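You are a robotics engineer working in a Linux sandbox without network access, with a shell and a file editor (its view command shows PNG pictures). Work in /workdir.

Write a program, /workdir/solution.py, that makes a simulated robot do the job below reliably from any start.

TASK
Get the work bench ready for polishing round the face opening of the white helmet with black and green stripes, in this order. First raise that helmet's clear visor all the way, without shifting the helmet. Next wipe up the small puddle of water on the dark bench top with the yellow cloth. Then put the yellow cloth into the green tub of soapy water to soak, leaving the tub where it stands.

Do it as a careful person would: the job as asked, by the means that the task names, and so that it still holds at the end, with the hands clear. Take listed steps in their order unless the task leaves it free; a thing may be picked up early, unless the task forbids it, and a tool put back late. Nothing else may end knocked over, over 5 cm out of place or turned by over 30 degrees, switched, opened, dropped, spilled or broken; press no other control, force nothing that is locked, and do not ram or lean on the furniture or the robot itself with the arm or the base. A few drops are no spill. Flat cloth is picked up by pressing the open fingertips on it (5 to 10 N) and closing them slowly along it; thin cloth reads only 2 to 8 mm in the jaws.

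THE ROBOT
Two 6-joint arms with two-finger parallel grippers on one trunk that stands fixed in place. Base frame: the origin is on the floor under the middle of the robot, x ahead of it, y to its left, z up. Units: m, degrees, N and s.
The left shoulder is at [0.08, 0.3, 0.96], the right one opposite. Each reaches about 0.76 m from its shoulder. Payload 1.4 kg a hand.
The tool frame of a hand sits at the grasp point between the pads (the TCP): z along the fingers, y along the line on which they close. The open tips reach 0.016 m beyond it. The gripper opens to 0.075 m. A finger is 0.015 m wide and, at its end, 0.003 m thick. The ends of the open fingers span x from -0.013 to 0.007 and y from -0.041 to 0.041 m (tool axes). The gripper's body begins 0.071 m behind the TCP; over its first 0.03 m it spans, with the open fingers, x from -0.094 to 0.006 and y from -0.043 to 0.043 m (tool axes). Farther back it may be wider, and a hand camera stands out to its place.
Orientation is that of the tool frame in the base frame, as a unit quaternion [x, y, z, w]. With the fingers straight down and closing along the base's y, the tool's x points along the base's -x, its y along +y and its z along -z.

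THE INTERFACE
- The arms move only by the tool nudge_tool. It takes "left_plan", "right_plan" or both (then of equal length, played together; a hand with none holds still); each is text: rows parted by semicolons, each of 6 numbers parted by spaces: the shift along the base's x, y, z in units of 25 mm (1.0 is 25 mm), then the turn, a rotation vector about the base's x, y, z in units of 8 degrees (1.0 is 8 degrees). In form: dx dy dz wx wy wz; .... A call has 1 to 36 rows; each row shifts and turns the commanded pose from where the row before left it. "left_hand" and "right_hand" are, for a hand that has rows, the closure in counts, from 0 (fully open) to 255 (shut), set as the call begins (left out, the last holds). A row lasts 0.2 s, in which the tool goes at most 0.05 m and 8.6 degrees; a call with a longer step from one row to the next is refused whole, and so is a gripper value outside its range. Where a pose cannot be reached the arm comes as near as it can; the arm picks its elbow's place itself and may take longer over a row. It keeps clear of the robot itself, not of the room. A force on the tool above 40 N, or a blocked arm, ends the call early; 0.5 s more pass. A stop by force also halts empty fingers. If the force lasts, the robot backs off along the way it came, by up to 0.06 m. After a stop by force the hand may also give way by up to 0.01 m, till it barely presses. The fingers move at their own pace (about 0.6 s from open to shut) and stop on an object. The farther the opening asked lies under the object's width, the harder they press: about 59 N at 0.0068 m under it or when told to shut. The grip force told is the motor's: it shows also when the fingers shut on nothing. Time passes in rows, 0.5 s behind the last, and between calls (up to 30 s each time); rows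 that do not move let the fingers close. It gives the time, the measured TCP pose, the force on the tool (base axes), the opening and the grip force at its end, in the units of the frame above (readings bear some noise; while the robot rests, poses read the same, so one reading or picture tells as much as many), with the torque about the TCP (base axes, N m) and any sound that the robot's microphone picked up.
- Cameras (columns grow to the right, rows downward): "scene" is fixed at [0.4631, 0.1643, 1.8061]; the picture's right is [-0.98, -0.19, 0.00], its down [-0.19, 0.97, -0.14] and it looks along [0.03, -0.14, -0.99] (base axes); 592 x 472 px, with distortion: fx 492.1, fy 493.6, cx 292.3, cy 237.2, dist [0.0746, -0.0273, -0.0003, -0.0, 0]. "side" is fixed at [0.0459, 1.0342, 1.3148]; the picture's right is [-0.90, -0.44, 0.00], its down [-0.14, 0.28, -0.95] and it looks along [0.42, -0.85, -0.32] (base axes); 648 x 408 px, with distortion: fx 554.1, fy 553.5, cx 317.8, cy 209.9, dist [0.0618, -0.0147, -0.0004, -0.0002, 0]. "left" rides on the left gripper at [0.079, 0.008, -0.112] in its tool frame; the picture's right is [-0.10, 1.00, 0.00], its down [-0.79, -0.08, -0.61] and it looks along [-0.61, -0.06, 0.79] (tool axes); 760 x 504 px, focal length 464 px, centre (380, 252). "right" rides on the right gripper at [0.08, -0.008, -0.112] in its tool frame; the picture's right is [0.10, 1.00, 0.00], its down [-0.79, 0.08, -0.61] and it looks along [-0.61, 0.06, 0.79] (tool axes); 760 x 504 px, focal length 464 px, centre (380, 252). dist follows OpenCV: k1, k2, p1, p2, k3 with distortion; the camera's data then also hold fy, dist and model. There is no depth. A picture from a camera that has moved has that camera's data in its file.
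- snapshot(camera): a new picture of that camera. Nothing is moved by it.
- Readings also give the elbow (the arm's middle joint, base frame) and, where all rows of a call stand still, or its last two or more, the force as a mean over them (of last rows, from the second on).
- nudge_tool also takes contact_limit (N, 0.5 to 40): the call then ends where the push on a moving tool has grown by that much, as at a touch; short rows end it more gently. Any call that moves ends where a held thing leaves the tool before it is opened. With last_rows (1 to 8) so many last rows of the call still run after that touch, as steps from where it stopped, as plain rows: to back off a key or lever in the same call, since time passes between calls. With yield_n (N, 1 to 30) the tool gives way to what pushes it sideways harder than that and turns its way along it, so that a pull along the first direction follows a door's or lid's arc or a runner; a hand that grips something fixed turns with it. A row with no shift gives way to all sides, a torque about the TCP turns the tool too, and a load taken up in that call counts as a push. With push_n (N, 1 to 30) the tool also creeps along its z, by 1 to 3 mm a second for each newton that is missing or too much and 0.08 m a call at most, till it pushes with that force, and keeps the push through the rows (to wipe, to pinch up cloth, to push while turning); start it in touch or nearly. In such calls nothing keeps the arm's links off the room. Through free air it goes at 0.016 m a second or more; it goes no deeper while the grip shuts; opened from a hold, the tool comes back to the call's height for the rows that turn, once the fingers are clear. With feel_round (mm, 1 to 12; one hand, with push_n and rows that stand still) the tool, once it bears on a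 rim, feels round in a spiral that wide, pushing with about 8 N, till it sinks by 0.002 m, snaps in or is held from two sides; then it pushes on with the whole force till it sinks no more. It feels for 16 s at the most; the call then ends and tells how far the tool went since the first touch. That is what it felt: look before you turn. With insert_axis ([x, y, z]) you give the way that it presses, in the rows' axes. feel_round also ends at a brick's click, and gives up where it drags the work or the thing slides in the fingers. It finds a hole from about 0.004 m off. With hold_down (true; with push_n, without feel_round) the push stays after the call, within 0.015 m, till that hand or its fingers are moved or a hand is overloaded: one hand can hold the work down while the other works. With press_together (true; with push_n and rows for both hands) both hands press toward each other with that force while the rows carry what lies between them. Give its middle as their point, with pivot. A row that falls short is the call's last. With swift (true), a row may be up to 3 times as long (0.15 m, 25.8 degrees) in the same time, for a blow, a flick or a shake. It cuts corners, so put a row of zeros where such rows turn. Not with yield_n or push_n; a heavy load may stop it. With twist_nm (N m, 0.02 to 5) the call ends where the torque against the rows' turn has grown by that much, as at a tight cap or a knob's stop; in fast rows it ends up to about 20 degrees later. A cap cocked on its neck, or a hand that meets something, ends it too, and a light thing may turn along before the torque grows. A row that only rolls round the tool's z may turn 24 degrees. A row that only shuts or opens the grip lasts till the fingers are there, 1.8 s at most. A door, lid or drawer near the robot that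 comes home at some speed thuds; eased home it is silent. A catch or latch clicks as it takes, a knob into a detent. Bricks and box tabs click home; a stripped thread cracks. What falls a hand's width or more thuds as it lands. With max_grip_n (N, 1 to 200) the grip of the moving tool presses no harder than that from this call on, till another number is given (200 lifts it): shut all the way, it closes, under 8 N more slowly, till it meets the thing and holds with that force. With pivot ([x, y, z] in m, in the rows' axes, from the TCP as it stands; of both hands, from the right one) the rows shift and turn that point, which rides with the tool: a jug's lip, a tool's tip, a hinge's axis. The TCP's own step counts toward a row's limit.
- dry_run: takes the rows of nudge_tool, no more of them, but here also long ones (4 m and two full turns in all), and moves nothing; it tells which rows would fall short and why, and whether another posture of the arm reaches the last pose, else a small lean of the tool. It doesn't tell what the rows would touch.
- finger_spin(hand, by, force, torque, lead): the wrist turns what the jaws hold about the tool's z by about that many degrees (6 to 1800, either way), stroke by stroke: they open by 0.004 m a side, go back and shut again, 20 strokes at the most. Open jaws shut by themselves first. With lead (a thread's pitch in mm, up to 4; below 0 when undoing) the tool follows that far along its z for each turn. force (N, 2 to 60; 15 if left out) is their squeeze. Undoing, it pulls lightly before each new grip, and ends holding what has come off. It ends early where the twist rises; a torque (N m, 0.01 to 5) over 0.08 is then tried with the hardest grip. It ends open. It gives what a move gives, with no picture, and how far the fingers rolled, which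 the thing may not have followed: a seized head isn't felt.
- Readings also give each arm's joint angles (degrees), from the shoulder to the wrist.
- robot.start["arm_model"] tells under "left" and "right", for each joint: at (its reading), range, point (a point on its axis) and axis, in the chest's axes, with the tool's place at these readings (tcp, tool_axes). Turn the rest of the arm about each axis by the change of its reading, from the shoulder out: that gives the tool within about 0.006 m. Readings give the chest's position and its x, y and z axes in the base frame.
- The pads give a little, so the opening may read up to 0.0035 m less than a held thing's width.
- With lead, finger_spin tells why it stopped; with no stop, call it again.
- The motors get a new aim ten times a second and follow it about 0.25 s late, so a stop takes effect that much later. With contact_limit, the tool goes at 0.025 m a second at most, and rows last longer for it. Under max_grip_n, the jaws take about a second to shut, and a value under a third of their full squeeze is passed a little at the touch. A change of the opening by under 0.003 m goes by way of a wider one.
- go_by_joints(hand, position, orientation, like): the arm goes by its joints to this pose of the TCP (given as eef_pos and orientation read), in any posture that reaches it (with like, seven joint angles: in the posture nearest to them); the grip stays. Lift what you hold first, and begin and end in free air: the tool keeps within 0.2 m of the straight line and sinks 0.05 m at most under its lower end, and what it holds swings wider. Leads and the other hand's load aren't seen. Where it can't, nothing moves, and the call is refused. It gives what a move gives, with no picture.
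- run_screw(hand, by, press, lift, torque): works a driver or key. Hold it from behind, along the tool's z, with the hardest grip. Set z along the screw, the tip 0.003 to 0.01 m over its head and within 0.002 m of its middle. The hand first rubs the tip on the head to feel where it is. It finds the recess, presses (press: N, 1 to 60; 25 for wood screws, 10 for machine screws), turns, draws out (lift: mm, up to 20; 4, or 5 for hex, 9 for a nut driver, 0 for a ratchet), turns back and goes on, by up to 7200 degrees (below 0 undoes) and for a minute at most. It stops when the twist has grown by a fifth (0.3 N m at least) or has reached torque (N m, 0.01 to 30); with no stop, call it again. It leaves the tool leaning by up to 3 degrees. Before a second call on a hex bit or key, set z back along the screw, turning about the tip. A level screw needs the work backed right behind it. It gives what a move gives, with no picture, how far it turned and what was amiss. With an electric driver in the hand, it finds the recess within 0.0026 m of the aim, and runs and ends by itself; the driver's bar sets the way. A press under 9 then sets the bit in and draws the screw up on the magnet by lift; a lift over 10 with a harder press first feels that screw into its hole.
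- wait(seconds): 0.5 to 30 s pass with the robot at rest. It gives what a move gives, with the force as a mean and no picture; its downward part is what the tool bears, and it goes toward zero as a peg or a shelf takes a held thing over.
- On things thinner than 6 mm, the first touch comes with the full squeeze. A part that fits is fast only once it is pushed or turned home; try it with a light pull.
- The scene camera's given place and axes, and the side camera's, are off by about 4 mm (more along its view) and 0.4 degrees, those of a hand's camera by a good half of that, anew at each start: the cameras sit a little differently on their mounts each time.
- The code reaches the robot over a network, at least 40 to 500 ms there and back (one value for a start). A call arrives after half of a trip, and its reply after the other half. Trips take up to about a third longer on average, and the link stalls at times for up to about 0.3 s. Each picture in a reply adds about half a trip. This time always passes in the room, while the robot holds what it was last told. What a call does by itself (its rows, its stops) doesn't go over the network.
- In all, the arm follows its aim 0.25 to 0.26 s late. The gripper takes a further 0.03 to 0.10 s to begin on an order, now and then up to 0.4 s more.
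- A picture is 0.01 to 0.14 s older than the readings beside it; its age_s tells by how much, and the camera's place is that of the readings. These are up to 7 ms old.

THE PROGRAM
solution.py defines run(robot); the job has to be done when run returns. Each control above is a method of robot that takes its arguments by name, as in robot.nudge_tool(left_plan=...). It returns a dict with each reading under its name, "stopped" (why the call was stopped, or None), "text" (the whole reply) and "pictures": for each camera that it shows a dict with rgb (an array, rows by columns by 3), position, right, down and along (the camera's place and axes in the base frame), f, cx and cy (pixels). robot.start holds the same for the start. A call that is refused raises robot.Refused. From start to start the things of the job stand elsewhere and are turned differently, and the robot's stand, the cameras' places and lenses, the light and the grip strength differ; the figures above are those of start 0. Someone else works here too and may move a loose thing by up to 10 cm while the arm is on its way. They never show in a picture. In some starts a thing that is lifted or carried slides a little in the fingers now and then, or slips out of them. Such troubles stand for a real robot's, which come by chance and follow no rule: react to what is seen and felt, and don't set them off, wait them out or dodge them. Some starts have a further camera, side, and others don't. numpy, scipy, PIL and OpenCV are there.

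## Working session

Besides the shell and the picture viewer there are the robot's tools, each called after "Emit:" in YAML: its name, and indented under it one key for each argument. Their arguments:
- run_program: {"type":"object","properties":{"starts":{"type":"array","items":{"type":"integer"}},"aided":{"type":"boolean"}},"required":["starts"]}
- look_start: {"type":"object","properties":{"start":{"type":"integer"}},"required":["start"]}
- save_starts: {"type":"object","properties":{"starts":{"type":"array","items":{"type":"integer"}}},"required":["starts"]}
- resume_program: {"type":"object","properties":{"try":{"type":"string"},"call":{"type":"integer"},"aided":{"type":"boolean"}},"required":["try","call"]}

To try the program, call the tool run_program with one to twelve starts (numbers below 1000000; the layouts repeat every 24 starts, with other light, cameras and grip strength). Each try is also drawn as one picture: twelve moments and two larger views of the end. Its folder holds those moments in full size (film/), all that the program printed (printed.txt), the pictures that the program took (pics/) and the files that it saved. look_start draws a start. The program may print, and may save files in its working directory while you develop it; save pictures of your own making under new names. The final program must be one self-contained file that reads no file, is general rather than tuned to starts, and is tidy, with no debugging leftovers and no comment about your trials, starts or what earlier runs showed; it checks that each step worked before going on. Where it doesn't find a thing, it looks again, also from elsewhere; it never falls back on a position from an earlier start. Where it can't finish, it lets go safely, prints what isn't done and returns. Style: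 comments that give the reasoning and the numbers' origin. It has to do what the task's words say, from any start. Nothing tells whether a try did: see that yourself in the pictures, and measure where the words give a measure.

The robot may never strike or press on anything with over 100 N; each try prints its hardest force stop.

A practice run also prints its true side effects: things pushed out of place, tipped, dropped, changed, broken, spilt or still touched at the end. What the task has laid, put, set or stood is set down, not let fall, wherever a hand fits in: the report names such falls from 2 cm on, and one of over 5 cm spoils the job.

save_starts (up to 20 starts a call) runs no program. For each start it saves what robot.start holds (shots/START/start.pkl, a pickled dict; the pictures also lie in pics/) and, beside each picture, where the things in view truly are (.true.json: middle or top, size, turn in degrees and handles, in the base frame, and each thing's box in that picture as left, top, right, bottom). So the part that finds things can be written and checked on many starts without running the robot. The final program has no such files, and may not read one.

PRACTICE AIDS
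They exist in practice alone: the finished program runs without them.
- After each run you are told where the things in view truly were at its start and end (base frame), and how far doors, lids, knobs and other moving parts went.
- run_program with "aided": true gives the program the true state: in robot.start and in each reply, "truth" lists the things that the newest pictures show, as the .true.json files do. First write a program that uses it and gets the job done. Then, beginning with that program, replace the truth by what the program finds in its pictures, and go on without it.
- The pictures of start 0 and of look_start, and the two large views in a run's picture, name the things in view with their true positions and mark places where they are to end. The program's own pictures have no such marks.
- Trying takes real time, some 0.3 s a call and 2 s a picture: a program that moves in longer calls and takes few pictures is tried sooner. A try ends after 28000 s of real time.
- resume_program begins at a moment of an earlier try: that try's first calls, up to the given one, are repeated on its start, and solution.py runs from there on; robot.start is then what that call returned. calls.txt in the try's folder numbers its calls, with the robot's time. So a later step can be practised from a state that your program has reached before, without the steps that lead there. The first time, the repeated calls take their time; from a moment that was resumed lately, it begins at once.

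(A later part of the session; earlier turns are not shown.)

```bash
cd /workdir/dev && ls && wc -l src/* && cat src/p1_core.py
```

```text
ba.pkl
ba.py
ba2.pkl
ba2.py
base.py
build.py
crop.py
e1.py
e2.py
e3.py
e4.py
e5.py
hdata.py
kin.py
lib.py
lv.sh
mont.py
paint.pkl
scene_0.png
scene_1.png
scene_2.png
side_0.png
side_1.png
side_2.png
src
summ.py
t1.py
t10.py
t11.py
t12.py
t13.py
t14.py
t2.py
t3.py
t4.py
t5.py
t6.py
t7.py
t8.py
t9.py
u.py
x1.py
z.png
z2.png
    7 src/dbg.py
  272 src/p1_core.py
  203 src/p2_helmet.py
  133 src/p3_bench.py
  217 src/p4_job.py
   37 src/paint.txt
  869 total
"""Raise the helmet's visor, wipe up the puddle with the yellow cloth, put the cloth to soak.

The left arm does the work; the right one only gets out of the way. The fixed cameras tell
roughly where things are, and the hand's camera checks each of them just before it is touched.
Lengths are in m and angles in degrees, in the base frame unless something else is said.
"""
import itertools

import cv2
import numpy as np
from scipy import ndimage
from scipy.optimize import least_squares
from scipy.spatial.transform import Rotation

BENCH = 0.75  # height of the bench top
X, Y, Z = np.eye(3)


class Unfinished(Exception):
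    """A step cannot be done; the text says why."""


def about(axis, degrees):
    """Rotation matrix for a turn about a unit axis (Rodrigues' formula)."""
    k = np.array([[0, -axis[2], axis[1]], [axis[2], 0, -axis[0]], [-axis[1], axis[0], 0]])
    angle = np.radians(degrees)
    return np.eye(3) + np.sin(angle) * k + (1 - np.cos(angle)) * k @ k


def turn_between(old, new):
    """Rotation vector that takes one orientation to another."""
    return Rotation.from_matrix(new @ old.T).as_rotvec(degrees=True)


def tool(heading, tilt, roll):
    """Fingers leaning from straight down (tilt 0) to level (90) toward a heading, then rolled."""
    return about(Z, heading) @ about(Y, 180 - tilt) @ about(Z, roll)


def bearing(vector):
    return np.degrees(np.arctan2(vector[1], vector[0]))


def wrap(degrees, period=360):
    return (degrees + period / 2) % period - period / 2


def length(vector):
    return np.linalg.norm(vector, axis=-1)


def grid(*axes):
    """All combinations of the given values, one to a row."""
    return np.stack(np.meshgrid(*axes, indexing="ij"), -1).reshape(-1, len(axes))


# ---------------------------------------------------------------------------------- the arm

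def hand_outline(gap):
    """Points along the edges of the hand, about 1 cm apart, in the tool frame.

    The fingers are wedges and the body a box, sized as in the gripper's data; the
    wrist and the camera on its stalk are sized from pictures of the hand.
    """
    edges = []
    for side in (-1, 1):
        tip, root = side * (gap / 2 + 0.003), side * (gap / 2 + 0.035)
        edges += [((0.007, tip, 0.016), (0.006, root, -0.071)),
                  ((-0.013, tip, 0.016), (-0.094, root, -0.071)),
                  ((0.006, side * 0.043, -0.071), (-0.094, side * 0.043, -0.071)),
                  ((0.006, side * 0.043, -0.101), (-0.094, side * 0.043, -0.101)),
                  ((0.0, side * 0.008, -0.13), (0.07, side * 0.008, -0.12)),
                  ((0.062, side * 0.022, -0.1), (0.098, side * 0.022, -0.11)),
                  ((0.098, side * 0.022, -0.11), (0.1, side * 0.022, -0.135))]
    for x in (0.006, -0.094):
        edges += [((x, -0.043, -0.071), (x, 0.043, -0.071))]
    for x, y in ((-0.009, 0), (-0.079, 0), (-0.044, 0.035), (-0.044, -0.035)):
        edges += [((x, y, -0.1), (x, y, -0.2))]
    return np.vstack([np.linspace(a, b, 2 + int(length(np.subtract(a, b)) / 0.01)) for a, b in edges])


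class Chain:
    """The arm's kinematics, from the model that the robot hands over at the start."""

    def __init__(self, start, side):
        model, chest = start["arm_model"][side], np.array(start["chest position"])
        self.used = [i for i, axis in enumerate(model["axis"]) if np.any(axis)]
        self.at, self.limits, points, axes = (
            np.array(model[key], float)[self.used] for key in ("at", "range", "point", "axis"))
        self.points, self.axes = points + chest, axes / length(axes)[:, None]
        self.tcp = np.array(model["tcp"]) + chest
        self.rot = Rotation.from_matrix(np.array(model["tool_axes"]).T).as_matrix()

    def forward(self, joints):
        """The tool's position and orientation, and a point on and the way of each joint axis."""
        rot, shift, points, axes = np.eye(3), np.zeros(3), [], []
        for point, axis, angle in zip(self.points, self.axes, joints - self.at):
            points.append(rot @ point + shift)
            axes.append(rot @ axis)
            step = about(axis, angle)
            shift, rot = shift + rot @ (point - step @ point), rot @ step
        return rot @ self.tcp + shift, rot @ self.rot, np.array(points), np.array(axes)

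    def solve(self, pos, rot, joints=None):
        """Joint angles for a pose, or None. They keep 3 degrees off the stops, where the soft
        joints would fall short."""
        joints = self.at if joints is None else joints
        for _ in range(30):
            now, now_rot, points, axes = self.forward(joints)
            # A radian counts as 0.2 m, about the hand's length.
            error = np.r_[pos - now, 0.2 * np.radians(turn_between(now_rot, rot))]
            if length(error) < 3e-4:
                return joints
            jac = np.vstack([np.cross(axes, now - points).T, 0.2 * axes.T])
            step = np.degrees(np.linalg.solve(jac.T @ jac + 1e-4 * np.eye(6), jac.T @ error))
            joints = np.clip(joints + step * min(1, 30 / np.abs(step).max()),
                             self.limits[:, 0] + 3, self.limits[:, 1] - 3)
        return None

    def heading(self, pos):
        """The way that the arm's plane faces when the hand is at pos."""
        return bearing(pos - self.points[0])

    def outline(self, joints, gap):
        """Points on the hand, on the wrist's motor and on the underside of the forearm."""
        pos, rot, points, axes = self.forward(joints)
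        around = np.vstack([np.eye(3), -np.eye(3)])
        motor = np.linspace(points[4] - 0.04 * axes[4], points[4] + 0.035 * axes[4], 4)
        links = np.vstack([motor, np.linspace(points[5], points[3], 5), np.linspace(points[3], points[2], 10)])
        return np.vstack([pos + hand_outline(gap) @ rot.T, (links[:, None] + 0.035 * around).reshape(-1, 3)])


class Arm:
    """Moves one arm. Rows are steps from the commanded pose, so that pose is kept in `aim`."""

    def __init__(self, robot, side):
        self.robot, self.side, self.reading = robot, side, robot.start
        self.chain = Chain(robot.start, side)
        self.aim = self.pos, self.rot

    @property
    def pos(self):
        return np.array(self.reading[self.side + "_eef_pos"])

    @property
    def rot(self):
        return Rotation.from_quat(self.reading[self.side + "_orientation"]).as_matrix()

    @property
    def joints(self):
        return np.array(self.reading[self.side + "_joint angles"])[self.chain.used]

    @property
    def gap(self):
        return self.reading[self.side + "_finger_gap"]

    def follow(self, poses, step=0.035, rest=0, grip=None, **options):
        """Run through the poses in rows of at most `step` and 7.5 degrees, then stand for `rest`
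        rows. Returns False if the call was stopped."""
        rows = []
        for pos, rot in poses:
            shift, turn = pos - self.aim[0], turn_between(self.aim[1], rot)
            count = int(max(length(shift) / step, length(turn) / 7.5)) + 1
            rows += [np.r_[shift / 0.025, turn / 8] / count] * count
            self.aim = pos, rot
        rows += [np.zeros(6)] * rest
        if grip is not None:
            options[self.side + "_hand"] = grip
        for first in range(0, len(rows), 36):
            plan = ";".join(" ".join(f"{v:.4f}" for v in row) for row in rows[first:first + 36])
            self.reading = self.robot.nudge_tool(**{self.side + "_plan": plan}, **options)
            trace("move", self, options)  #DBG
            if self.reading["stopped"]:
                self.aim = self.pos, self.rot
                return False
        return True

    def shift(self, by, **options):
        return self.follow([(self.aim[0] + by, self.aim[1])], **options)

    def move(self, poses, **options):
        """Follow poses through free air. Friction leaves the tool within about 8 mm and 2 degrees
        of its aim; more means that `aim` was lost (a push, a row that fell short), so the rest of
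        the way is taken from the measured pose."""
        pos, rot = poses[-1]
        for _ in range(3):
            if not self.follow(poses, **options):
                raise Unfinished(f"the {self.side} arm was stopped: {self.reading['stopped']}")
            if length(pos - self.pos) < 0.009 and length(turn_between(self.rot, rot)) < 2.5:
                return
            self.aim = self.pos, self.rot
            poses = poses[np.argmin([length(p - self.pos) for p, _ in poses]):]
        if length(pos - self.pos) > 0.025:
            raise Unfinished(f"the {self.side} arm does not get to {pos.round(2)}")


# ---------------------------------------------------------------------------------- pictures

# What the open and the shut fingers cover in the left hand's picture (pixels).
OPEN_FINGERS = [(246, 207), (270, 210), (270, 490), (380, 485), (385, 420), (520, 410), (494, 182), (508, 182),
                (560, 240), (685, 335), (760, 440), (760, 504), (100, 504), (40, 435), (195, 275)]
SHUT_FINGERS = [(366, 195), (386, 195), (400, 250), (492, 360), (520, 430), (520, 465), (635, 465), (650, 504),
                (150, 504), (178, 432), (240, 425), (248, 385), (345, 255)]


def white_balance(rgb):
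    """Most of this room is grey, so the mean of the nearly grey pixels is the colour cast."""
    image, gain = rgb.astype(np.float32), np.ones(3)
    pixels = image[::4, ::4].reshape(-1, 3)
    pixels = pixels[(pixels.min(1) > 25) & (pixels.max(1) < 245)]
    for tolerance in (0.5, 0.2, 0.1):
        balanced = pixels * gain
        grey = pixels[np.ptp(balanced, axis=1) < tolerance * balanced.mean(1)]
        if len(grey) > 50:
            gain = grey.mean() / grey.mean(0)
    return image * gain.astype(np.float32)


def sample(image, uv):
    """The image's values at pixel positions, interpolated."""
    if image.ndim == 3:
        return np.stack([sample(image[..., i], uv) for i in range(image.shape[2])], -1)
    return ndimage.map_coordinates(image, [uv[..., 1], uv[..., 0]], order=1, mode="nearest")


class Picture:
    """A picture with its camera. `tcp` and `gap` are given for the hand's camera."""

    def __init__(self, data, tcp=None, gap=None):
        self.rgb, self.tcp = white_balance(np.asarray(data["rgb"])), tcp
        self.grey = self.rgb.mean(2)
        self.origin = np.array(data["position"], float)
        self.axes = Rotation.from_matrix(np.array([data["right"], data["down"], data["along"]]).T).as_matrix()
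        self.lens = np.array([[data["f"], 0, data["cx"]], [0, data.get("fy", data["f"]), data["cy"]], [0, 0, 1.0]])
        self.dist = np.array(data.get("dist", np.zeros(5)), float)
        self.free = np.ones(self.grey.shape, np.uint8)
        if tcp is not None:
            cv2.fillPoly(self.free, [np.array(OPEN_FINGERS if gap > 0.03 else SHUT_FINGERS)], 0)
            self.free = cv2.erode(self.free, np.ones((21, 21), np.uint8))
        self.free[:2] = self.free[-2:] = self.free[:, :2] = self.free[:, -2:] = 0

    def project(self, points):
        local = (points - self.origin) @ self.axes
        xy = local[..., :2] / np.maximum(local[..., 2:], 1e-3)
        r2 = np.minimum((xy ** 2).sum(-1, keepdims=True), 1.5)  # the lens model folds back far outside
        return xy * (1 + self.dist[0] * r2 + self.dist[1] * r2 ** 2) * np.diag(self.lens)[:2] + self.lens[:2, 2]

    def shows(self, uv):
        """Whether pixel positions lie in the picture and beside the fingers."""
        index = np.clip(uv, 0, np.array(self.free.shape[::-1]) - 1).astype(int)
        return self.free[index[..., 1], index[..., 0]] > 0

    def onto(self, uv, height):
        """Where the pixels' rays meet a level plane."""
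        xy = cv2.undistortPoints(np.asarray(uv, float).reshape(-1, 1, 2), self.lens, self.dist).reshape(-1, 2)
        rays = np.c_[xy, np.ones(len(xy))] @ self.axes.T
        return self.origin + rays * ((height - self.origin[2]) / rays[:, 2:])

    def from_above(self, middle, half, pixel):
        """The level plane round `middle` as a square picture (rows along x, columns along y), what
        of it is in view, and the place of each pixel."""
        steps = np.arange(-half, half, pixel)
        places = (middle + grid(steps, steps, [0.0])).reshape(len(steps), len(steps), 3)
        uv = self.project(places).astype(np.float32)
        source = cv2.GaussianBlur(self.rgb, (0, 0), max(0.01, 0.4 * (pixel * self.scale(middle) - 1)))
        return cv2.remap(source, uv[..., 0], uv[..., 1], cv2.INTER_CUBIC), self.shows(uv), places

    def scale(self, point):
        """Pixels to a metre at a point."""
        return self.lens[0, 0] / max(length(point - self.origin), 0.05)
```

```bash
cd /workdir/dev && cat src/p3_bench.py src/p4_job.py src/dbg.py x1.py lib.py build.py
```

```text
# ---------------------------------------------------------------------------------- on the bench

def box_distance(points, middle, half, radius=0.0):
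    """Signed distance to a box with rounded corners, in any number of dimensions."""
    outside = np.abs(points - middle) - half + radius
    return length(np.maximum(outside, 0)) + np.minimum(outside.max(-1), 0) - radius


class Tub:
    """The tub, by the middle line of its rim; `yaw` is the way of its long side."""
    HALF, CORNER, RIM = np.array([0.101, 0.064]), 0.04, BENCH + 0.128

    def __init__(self, middle, yaw):
        self.middle, self.yaw = np.array([*middle[:2], self.RIM]), yaw

    def outside(self, points):
        """Level distance from the rim; negative over the opening."""
        return box_distance(((points - self.middle) @ about(Z, self.yaw))[..., :2], 0, self.HALF, self.CORNER)

    def distance(self, points):
        """Distance from the wall, which with rim, handles and taper is 0.014 m thick."""
        level, above = np.abs(self.outside(points)) - 0.007, points[..., 2] - self.RIM
        return np.where(above > 0, np.hypot(np.maximum(level, 0), above), np.maximum(level, above))

    def rim(self):
        turn = np.radians(np.arange(0, 360, 3))
        points = self.middle + 0.08 * np.c_[np.cos(turn), np.sin(turn), 0 * turn]
        for _ in range(8):  # slide each point along its radius onto the rim
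            points = points - 0.8 * self.outside(points)[:, None] * np.c_[np.cos(turn), np.sin(turn), 0 * turn]
        return points


def find_tub(picture):
    """The tub, known by its rim: a thin cream line of known shape and height round pale green."""
    pixel = 0.0025
    view, valid, places = picture.from_above(np.array([0.45, 0.1, Tub.RIM - 0.003]), 0.65, pixel)
    red, green, blue = view.transpose(2, 0, 1)
    grey = view.mean(2) + 10
    tint = (np.minimum(red, green) - blue) / grey  # 0.1 to 0.2 on the tub, 0 on grey, 1 on yellow
    pale = (tint > 0.04) & (tint < 0.45) & (green > 0.93 * red) & valid
    ridge = 1 - cv2.morphologyEx(grey, cv2.MORPH_OPEN, np.ones((7, 7), np.uint8)) / grey
    line = cv2.GaussianBlur((pale * np.clip(ridge / 0.15, 0, 1)).astype(np.float32), (0, 0), 0.8)
    best = (0.0, None)
    for yaw in range(0, 180, 3):
        stencil = np.zeros((101, 101), np.float32)
        index = np.round(Tub([0, 0], yaw).rim()[:, :2] / pixel).astype(int) + 50
        np.add.at(stencil, tuple(index.T), 1 / len(index))
        scores = cv2.filter2D(line, -1, stencil, borderType=cv2.BORDER_CONSTANT)
        top = np.unravel_index(scores.argmax(), scores.shape)
        if scores[top] > best[0]:
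            best = (scores[top], Tub(places[top], yaw))
    trace("tub", best[0], best[1] and best[1].middle, best[1] and best[1].yaw)  #DBG
    return best[1] if best[0] > 0.35 else None


def yellow_parts(picture):
    red, green, blue = cv2.blur(picture.rgb, (3, 3)).transpose(2, 0, 1)
    return (np.minimum(red, green) > 1.8 * blue + 15) & (green > 0.7 * red) & (green < 1.1 * red)


class Cloth:
    """The cloth as it lies: its middle, the way of its long side, and points all over it."""

    def __init__(self, points, whole):
        self.points, self.whole, self.middle = points, whole, points.mean(0)
        self.yaw = bearing(np.linalg.eigh(np.cov(points[:, :2].T))[1][:, 1])


def find_cloth(picture, height=BENCH + 0.008):
    """The yellow cloth. Being matt, it is a pure yellow (green 0.89, blue 0.05 of its red); the
    glossy yellow of helmets and packets holds three to five times as much blue."""
    labels, count = ndimage.label(ndimage.binary_closing(yellow_parts(picture), iterations=2))
    found = []
    for label in 1 + np.flatnonzero(np.bincount(labels.ravel())[1:] > 100):
        part = labels == label
        rows, columns = np.nonzero(part)
        red, green, blue = np.median(picture.rgb[part], 0)
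        uv = np.c_[columns, rows]
        if not np.all((picture.onto(uv[::20], height) - picture.origin) @ picture.axes[:, 2] > 0):
            continue  # above the horizon
        view, valid, places = picture.from_above(picture.onto(uv.mean(0), height)[0], 0.15, 0.003)
        points = places[sample(part, picture.project(places).round()) & valid]
        odd = np.hypot((green / red - 0.89) / 0.06, max(blue / red - 0.05, 0) / 0.09)
        trace("yellow", len(points) * 9e-6, odd, places[50, 50])  #DBG
        # Crumpled or partly hidden it still covers 0.002 m2; spread out it is 0.015 m2.
        if odd < 1 and 0.002 < len(points) * 0.003 ** 2 < 0.03:
            whole = picture.free[ndimage.binary_dilation(part, iterations=3)].all()
            found.append(Cloth(points, whole))
    return max(found, key=lambda cloth: len(cloth.points), default=None)


def find_water(picture, middle, half, radii):
    """Patches of water round `middle`, as (place, radius), the most distinct first.

    Water is a fifth to a third lighter than the dark bench. The bench's own mottling is as strong
    but soft, so water is told by a sharp step to darker all the way round.
    """
    pixel = max(0.0007, 0.7 / picture.scale(middle))
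    view, valid, places = picture.from_above(np.array([*middle[:2], BENCH]), half, pixel)
    grey = np.log(np.maximum(view.mean(2), 0) + 8)
    plain = valid & (np.ptp(cv2.blur(view, (5, 5)), axis=2) < 0.2 * view.mean(2) + 6)
    smooth = cv2.GaussianBlur(grey, (0, 0), 0.9)
    turn = np.radians(np.arange(0, 360, 10))
    ways, found = np.c_[np.cos(turn), np.sin(turn)], []
    for radius in radii:
        size = radius / pixel
        capped = np.minimum(grey, cv2.GaussianBlur(grey, (0, 0), size) + 0.5)
        blobs = cv2.GaussianBlur(capped, (0, 0), 0.45 * size) - cv2.GaussianBlur(capped, (0, 0), 0.9 * size)
        peaks = (blobs == ndimage.maximum_filter(blobs, int(size) | 1)) & (blobs > 0.015) & plain
        reach = np.arange(0.3 * size, 1.9 * size + 4)
        for row, column in np.argwhere(peaks):
            rays = [column, row] + ways[:, None] * reach[:, None]
            values = sample(smooth, rays)
            drops = values[:, :-4] - values[:, 4:]
            edge = drops.argmax(1)
            each = np.arange(len(ways))
            inner, outer, border = values[:, 0], values[each, edge + 4], rays[each, edge + 2]
            good = sample(plain, rays[each, edge + 4].round()) & sample(plain, border.round())
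            sharp = np.percentile(drops.max(1) * good, 20)
            contrast, round_about = np.median(inner - outer), np.subtract(*np.percentile(outer, [85, 15]))
            ragged = np.median(np.abs(np.diff(edge, append=edge[0]))) / size
            dark = np.median(outer) < np.log(0.55 * np.percentile(picture.grey[::8, ::8], 98) + 8)
            if sharp > 0.06 and 0.08 < contrast < 0.6 and round_about < 0.35 and ragged < 0.2 and dark:
                centre = border.mean(0)
                found.append((sharp, sample(places, centre[None])[0], length(border - centre).mean() * pixel))
                trace("water", *found[-1], contrast, round_about, ragged)  #DBG
    patches = []
    for _, place, radius in sorted(found, key=lambda patch: -patch[0]):
        if all(length(place - other) > size for other, size in patches):
            patches.append((place, radius))
    return patches


# ---------------------------------------------------------------------------------- the job

SHUT, OPEN = 255, 0  # gripper counts
FINGERTIP = 0.016  # beyond the TCP


class Job:
    def __init__(self, robot):
        self.robot, self.arm, self.other = robot, Arm(robot, "left"), Arm(robot, "right")
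        self.fixed_cameras = [name for name in ("scene", "side") if name in robot.start["pictures"]]
        self.helmet = self.visor = self.tub = None

    # ------------------------------------------------------------------ looking

    def picture(self, camera="left"):
        reply = self.robot.snapshot(camera=camera)
        self.reply = reply; trace("picture", camera, [(t["now"], t["pivot"]) for t in reply.get("truth", []) if t["name"] == "white helmet visor"])  #DBG
        data = reply["pictures"][camera]
        return Picture(data, self.arm.pos, self.arm.gap) if camera == "left" else Picture(data)

    def views(self):
        """Pictures from the fixed cameras, then from one raised pose of the hand after another.
        Each of these poses also uncovers other parts of the bench to the fixed cameras."""
        for camera in self.fixed_cameras:
            yield self.picture(camera)
        for heading, tilt, roll in ((10, 25, 0), (-35, 25, 0), (50, 25, 0), (20, 45, -100), (-30, 45, 100),
                                    (60, 45, -100), (10, 45, 100)):
            pos = self.arm.chain.points[0] * [1, 1, 0] + about(Z, heading) @ [0.27, 0, 0.93 + 0.003 * tilt]
            if self.travel(pos, tool(heading, tilt, roll), must=False):
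                yield self.picture()
                yield self.picture("scene")

    def search(self, finder, name):
        for picture in self.views():
            found = finder(picture)
            if found is not None:
                return found
        raise Unfinished(f"{name} is not to be seen")

    # ------------------------------------------------------------------ getting about

    def clearance(self, joints, gap=0.0, helmet=True):
        """How far the hand and the forearm stay from the robot's beam, the tub and the helmet."""
        points = self.arm.chain.outline(joints, gap)
        # The beam that carries both arms and the mast on it, sized from the scene pictures.
        gaps = [box_distance(points, [0.043, 0, 0.833], [0.123, 0.425, 0.035]),
                length(points[:, :2] - [-0.04, 0]) - 0.03]
        if self.tub is not None:
            gaps.append(self.tub.distance(points))
        if helmet and self.helmet is not None:
            # A ball round the hinge holds the shell, and a second one the visor at any angle.
            gaps.append(length(points - self.helmet.hinge) - 0.15)
            gaps.append(length(points - self.helmet.place(0.42 * visor_edge((self.visor or 20) + 12))) - 0.135)
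        return min(gap.min() for gap in gaps)

    def solve_all(self, poses):
        """Joint angles for poses that follow each other, or None if one is out of reach."""
        solved = [self.arm.joints]
        for pos, rot in poses:
            solved.append(self.arm.chain.solve(pos, rot, solved[-1]))
            if solved[-1] is None:
                return None
        return solved[1:]

    def travel(self, pos, rot, must=True, **options):
        """Swing to a pose by the joints, in an arc that is as high as it needs to be. Low things
        that are not modelled (cup, sponge) are passed over by keeping the height of the lower end."""
        arm, goal = self.arm, self.arm.chain.solve(pos, rot, self.arm.joints)
        if goal is not None:
            parts = np.linspace(0, 1, int(np.abs(goal - arm.joints).max() / 6) + 3)[:, None]
            room = min(0.03, self.clearance(arm.joints, arm.gap) - 0.004, self.clearance(goal, arm.gap) - 0.004)
            for arc in range(0, 41, 8):
                way = arm.joints + parts * (goal - arm.joints) - arc * np.sin(np.pi * parts) ** 0.7 * np.eye(6)[1]
                poses = [arm.chain.forward(joints)[:2] for joints in way[1:-1]] + [(pos, rot)]
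                if (min(p[2] for p, _ in poses) > min(arm.pos[2], pos[2]) - 0.01
                        and all(self.clearance(joints, arm.gap) > room for joints in way[1:-1])):
                    trace("travel", pos, arc)  #DBG
                    arm.move(poses, **options)
                    return True
        if must:
            raise Unfinished(f"there is no free way to {pos.round(2)}")
        return False

    def get_ready(self):
        """Lift both hands over the things on the bench, and fold the right arm away to its side."""
        for arm in (self.other, self.arm):
            heading = arm.chain.heading(arm.pos)
            arm.move([(arm.pos + 0.09 * Z, tool(heading, 20, 0))])
        shoulder = self.other.chain.points[0] * [1, 1, 0]
        self.other.move([(shoulder + about(Z, heading) @ [0.22, 0, 1.0], tool(heading, 25, 0))
                         for heading in (0, -20, -40, -60)])

    # ------------------------------------------------------------------ the visor

    def under_edge(self, angle, rot, depth, below):
        """The TCP's place with the fingertips `depth` behind the visor's edge, counted along the
        fingers, and with their upper side `below` under it."""
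        along, across = self.finger_axes(rot)
        thickness = 0.004 + 0.3 * max(depth, 0)  # the shut fingers widen like this from their tips
        return self.helmet.place(visor_edge(angle)) + (depth - FINGERTIP) * along - (thickness + below) * across

    def finger_axes(self, rot):
        """The true way of the fingers, and the upward way at right angles to it."""
        along = self.helmet.skew.T @ rot[:, 2]
        return along, (Z - along[2] * along) / np.sqrt(1 - along[2] ** 2)

    def plan_hook(self, angle):
        """The hand's orientation as a function of the visor's angle, and a pose to look from.

        The shut fingers lie on their side, so that their thin edge goes under the visor, and point
        at the face opening as level as the arm allows. They turn a little to the side, which brings
        the helmet into the view of the camera beside them.
        """
        for tilt, aside, roll in itertools.product((72, 66, 60), (12, 24, 0), (-90, 90)):
            def hook(at, heading=self.helmet.yaw + 180 + aside * np.sign(roll), tilt=tilt, roll=roll):
                return tool(heading, tilt + 10 * at / VISOR_STOP - 3, roll)

            lookout = self.helmet.place(np.array([0.34, 0.0003 * roll, 0.08])), hook(angle)
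            way = self.solve_all([lookout] + [(self.under_edge(at, hook(at), depth, below), hook(at))
                                              for at, depth, below in ((angle, -0.04, 0.012), (angle, 0.045, 0.012),
                                                                       (VISOR_STOP, 0.015, -0.03))])
            if way is not None and min(self.clearance(joints, helmet=False) for joints in way) > 0.015:
                trace("hook", tilt, aside, roll)  #DBG
                return hook, lookout
        raise Unfinished("the visor's edge is out of reach")

    def look_at_helmet(self, low=-2, high=VISOR_STOP + 3, afresh=False):
        """Renew the helmet's pose from the hand's picture; returns the visor's angle or None."""
        picture = self.picture()
        # From one picture to the next the hand's errors change by a few mm and about a degree.
        helmet = None if afresh else fit_helmet(picture, self.helmet, [0.005] * 3 + [0.7, 1.2, 1.2, 1.2])
        if helmet is None or not is_match(helmet):
            helmet = find_helmet(picture, self.helmet)
        if helmet is None:
            return None
        self.helmet = helmet
        trace("  helmet", helmet.state, helmet.match, helmet.seen)  #DBG
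        return measure_visor(picture, helmet, low, min(high, VISOR_STOP + 3))

    def hook_visor(self):
        """Bring the fingertips under the visor's edge. Returns the hand's orientation function."""
        for _ in range(4):
            hook, lookout = self.plan_hook(self.visor or 20)
            self.travel(*lookout, grip=SHUT)
            self.visor = self.look_at_helmet(afresh=True)
            # Come up to the edge till it is found where it was expected: the helmet may be moved.
            for _ in range(3):
                if self.visor is None:
                    break
                hook, _ = self.plan_hook(self.visor)
                rot, edge = hook(self.visor), self.helmet.place(visor_edge(self.visor))
                self.arm.move([(self.under_edge(self.visor, rot, -0.04, 0.022), rot)])
                self.visor = self.look_at_helmet()
                if self.visor is not None and length(self.helmet.place(visor_edge(self.visor)) - edge) < 0.012:
                    depth = self.hook_depth(self.visor) + 0.01  # taking up the load draws it out again
                    self.arm.shift(self.under_edge(self.visor, rot, depth, 0.01) - self.arm.pos, step=0.015)
                    return hook
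            self.arm.move([lookout])
            self.helmet = self.search(find_helmet, "the white helmet")
        raise Unfinished("the visor's edge is not to be seen")

    @staticmethod
    def hook_depth(angle):
        """The fingers slide out as the visor rises. Friction then offsets the slope of their wedge,
        so that they lift the edge and do not shove the helmet, which slides at about 3 N."""
        return np.interp(angle, [20, VISOR_STOP], [0.036, 0.024])

    def lift_visor(self, hook):
        """Lead the edge along its arc, looking after each step, till the visor stops following."""
        arm, began, idle = self.arm, self.visor, 0
        # The soft wrist gives 0.02 to 0.035 m before the hinge's friction is overcome.
        arm.shift(0.026 * Z, step=0.01)
        for _ in range(30):
            angle = self.look_at_helmet(self.visor - 3, self.visor + 14)
            if angle is None:
                return
            idle, self.visor = (idle + 1 if angle < self.visor + 0.4 else 0), angle
            along, _ = self.finger_axes(arm.rot)
            edge = self.helmet.place(visor_edge(angle))
            depth = (arm.pos - edge) @ along + FINGERTIP
            trace("lift", angle, "depth", depth, "under", (edge - arm.pos) @ _, "lag", arm.aim[0] - arm.pos, idle)  #DBG
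            # Any push beyond the stop tips the helmet. Should the angle read a little short, the
            # stop is known by the visor's standing still.
            at_stop = angle > VISOR_STOP + 0.15 - min(idle, 2)
            if at_stop or depth < 0.002 or length(arm.aim[0] - arm.pos) > 0.06:
                return
            if angle < began + 1 or idle:
                step = (0.007 if angle < VISOR_STOP - 4 else 0.004) * Z
            else:
                # The last steps are short, so that the stop is met with under 1 N more.
                goal = angle + np.clip((VISOR_STOP - angle) / 2.2, 1.0, 7)
                step = (self.helmet.place(visor_edge(goal)) - edge
                        + np.clip(self.hook_depth(goal) - depth, -0.005, 0) * along)
            if not arm.follow([(arm.aim[0] + step, hook(angle))], step=0.01):
                return

    def unhook(self):
        """Unload the wrist, sink clear of the edge and draw the fingers out."""
        arm = self.arm
        along, across = self.finger_axes(arm.rot)
        free = arm.pos - 0.006 * across - 0.002 * along
        arm.follow([(free, arm.aim[1])], step=0.01)
        arm.move([(free - 0.07 * along - 0.01 * across, arm.aim[1])], step=0.02)

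    def raise_visor(self):
        self.helmet = self.search(find_helmet, "the white helmet")
        trace("helmet", self.helmet.state)  #DBG
        for _ in range(3):
            self.lift_visor(self.hook_visor())
            self.unhook()
            self.visor = self.look_at_helmet(self.visor - 8)
            trace("visor after", self.visor)  #DBG
            if self.visor is not None and self.visor > VISOR_STOP - 1.5:
                return
        raise Unfinished("the visor does not go all the way up")


import pickle as _pk  #DBG
LOG = []  #DBG
def trace(tag, *a, **k):  #DBG
    if tag == "move":  #DBG
        s, o = a; print("   ", s.side[0], "t", s.reading["clock"], s.pos.round(3), "err", ((s.pos - s.aim[0]) * 1000).round(), turn_between(s.aim[1], s.rot).round(1), "gap", s.gap, s.reading["stopped"] or "", {k: v for k, v in o.items()} or "", [l[:150] for l in s.reading["text"].split("\n") if not l.startswith(("left", "right", "chest", "clock"))] or "", file=open("moves.txt", "a"))  #DBG
    else:  #DBG
        t = " ".join([tag] + [str(np.round(x, 4)) if isinstance(x, (float, np.ndarray, np.floating)) else str(x) for x in a]); print(t, file=open("moves.txt", "a")); print(t, file=open("log.txt", "a"))  #DBG
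def run(robot):
    np.set_printoptions(suppress=True,linewidth=160)
    job=Job(robot); job.get_ready(); job.raise_visor()
from u import *
import glob as _g,time
exec(''.join(open(p).read() for p in sorted(_g.glob('/workdir/dev/src/p[0-9]_*.py'))).replace('@PAINT@',open('/workdir/dev/src/paint.txt').read()))
TR=[]
def trace(*a,**k): TR.append(a)
def st(s): return pickle.load(open(f'/workdir/shots/{s}/start.pkl','rb'))
import sys,re
final='final' in sys.argv; extra=[a for a in sys.argv[1:] if a!='final']
import glob
parts=sorted(glob.glob('/workdir/dev/src/p[0-9]_*.py'))
s=''.join(open(p).read() for p in parts).replace('@PAINT@',open('/workdir/dev/src/paint.txt').read())
if final: s=''.join(l for l in s.splitlines(True) if '#DBG' not in l)
else: s+='\n'+open('/workdir/dev/src/dbg.py').read()
for e in extra: s+='\n'+open(e).read()
open('/workdir/solution.py','w').write(s.rstrip('\n')+'\n')
```

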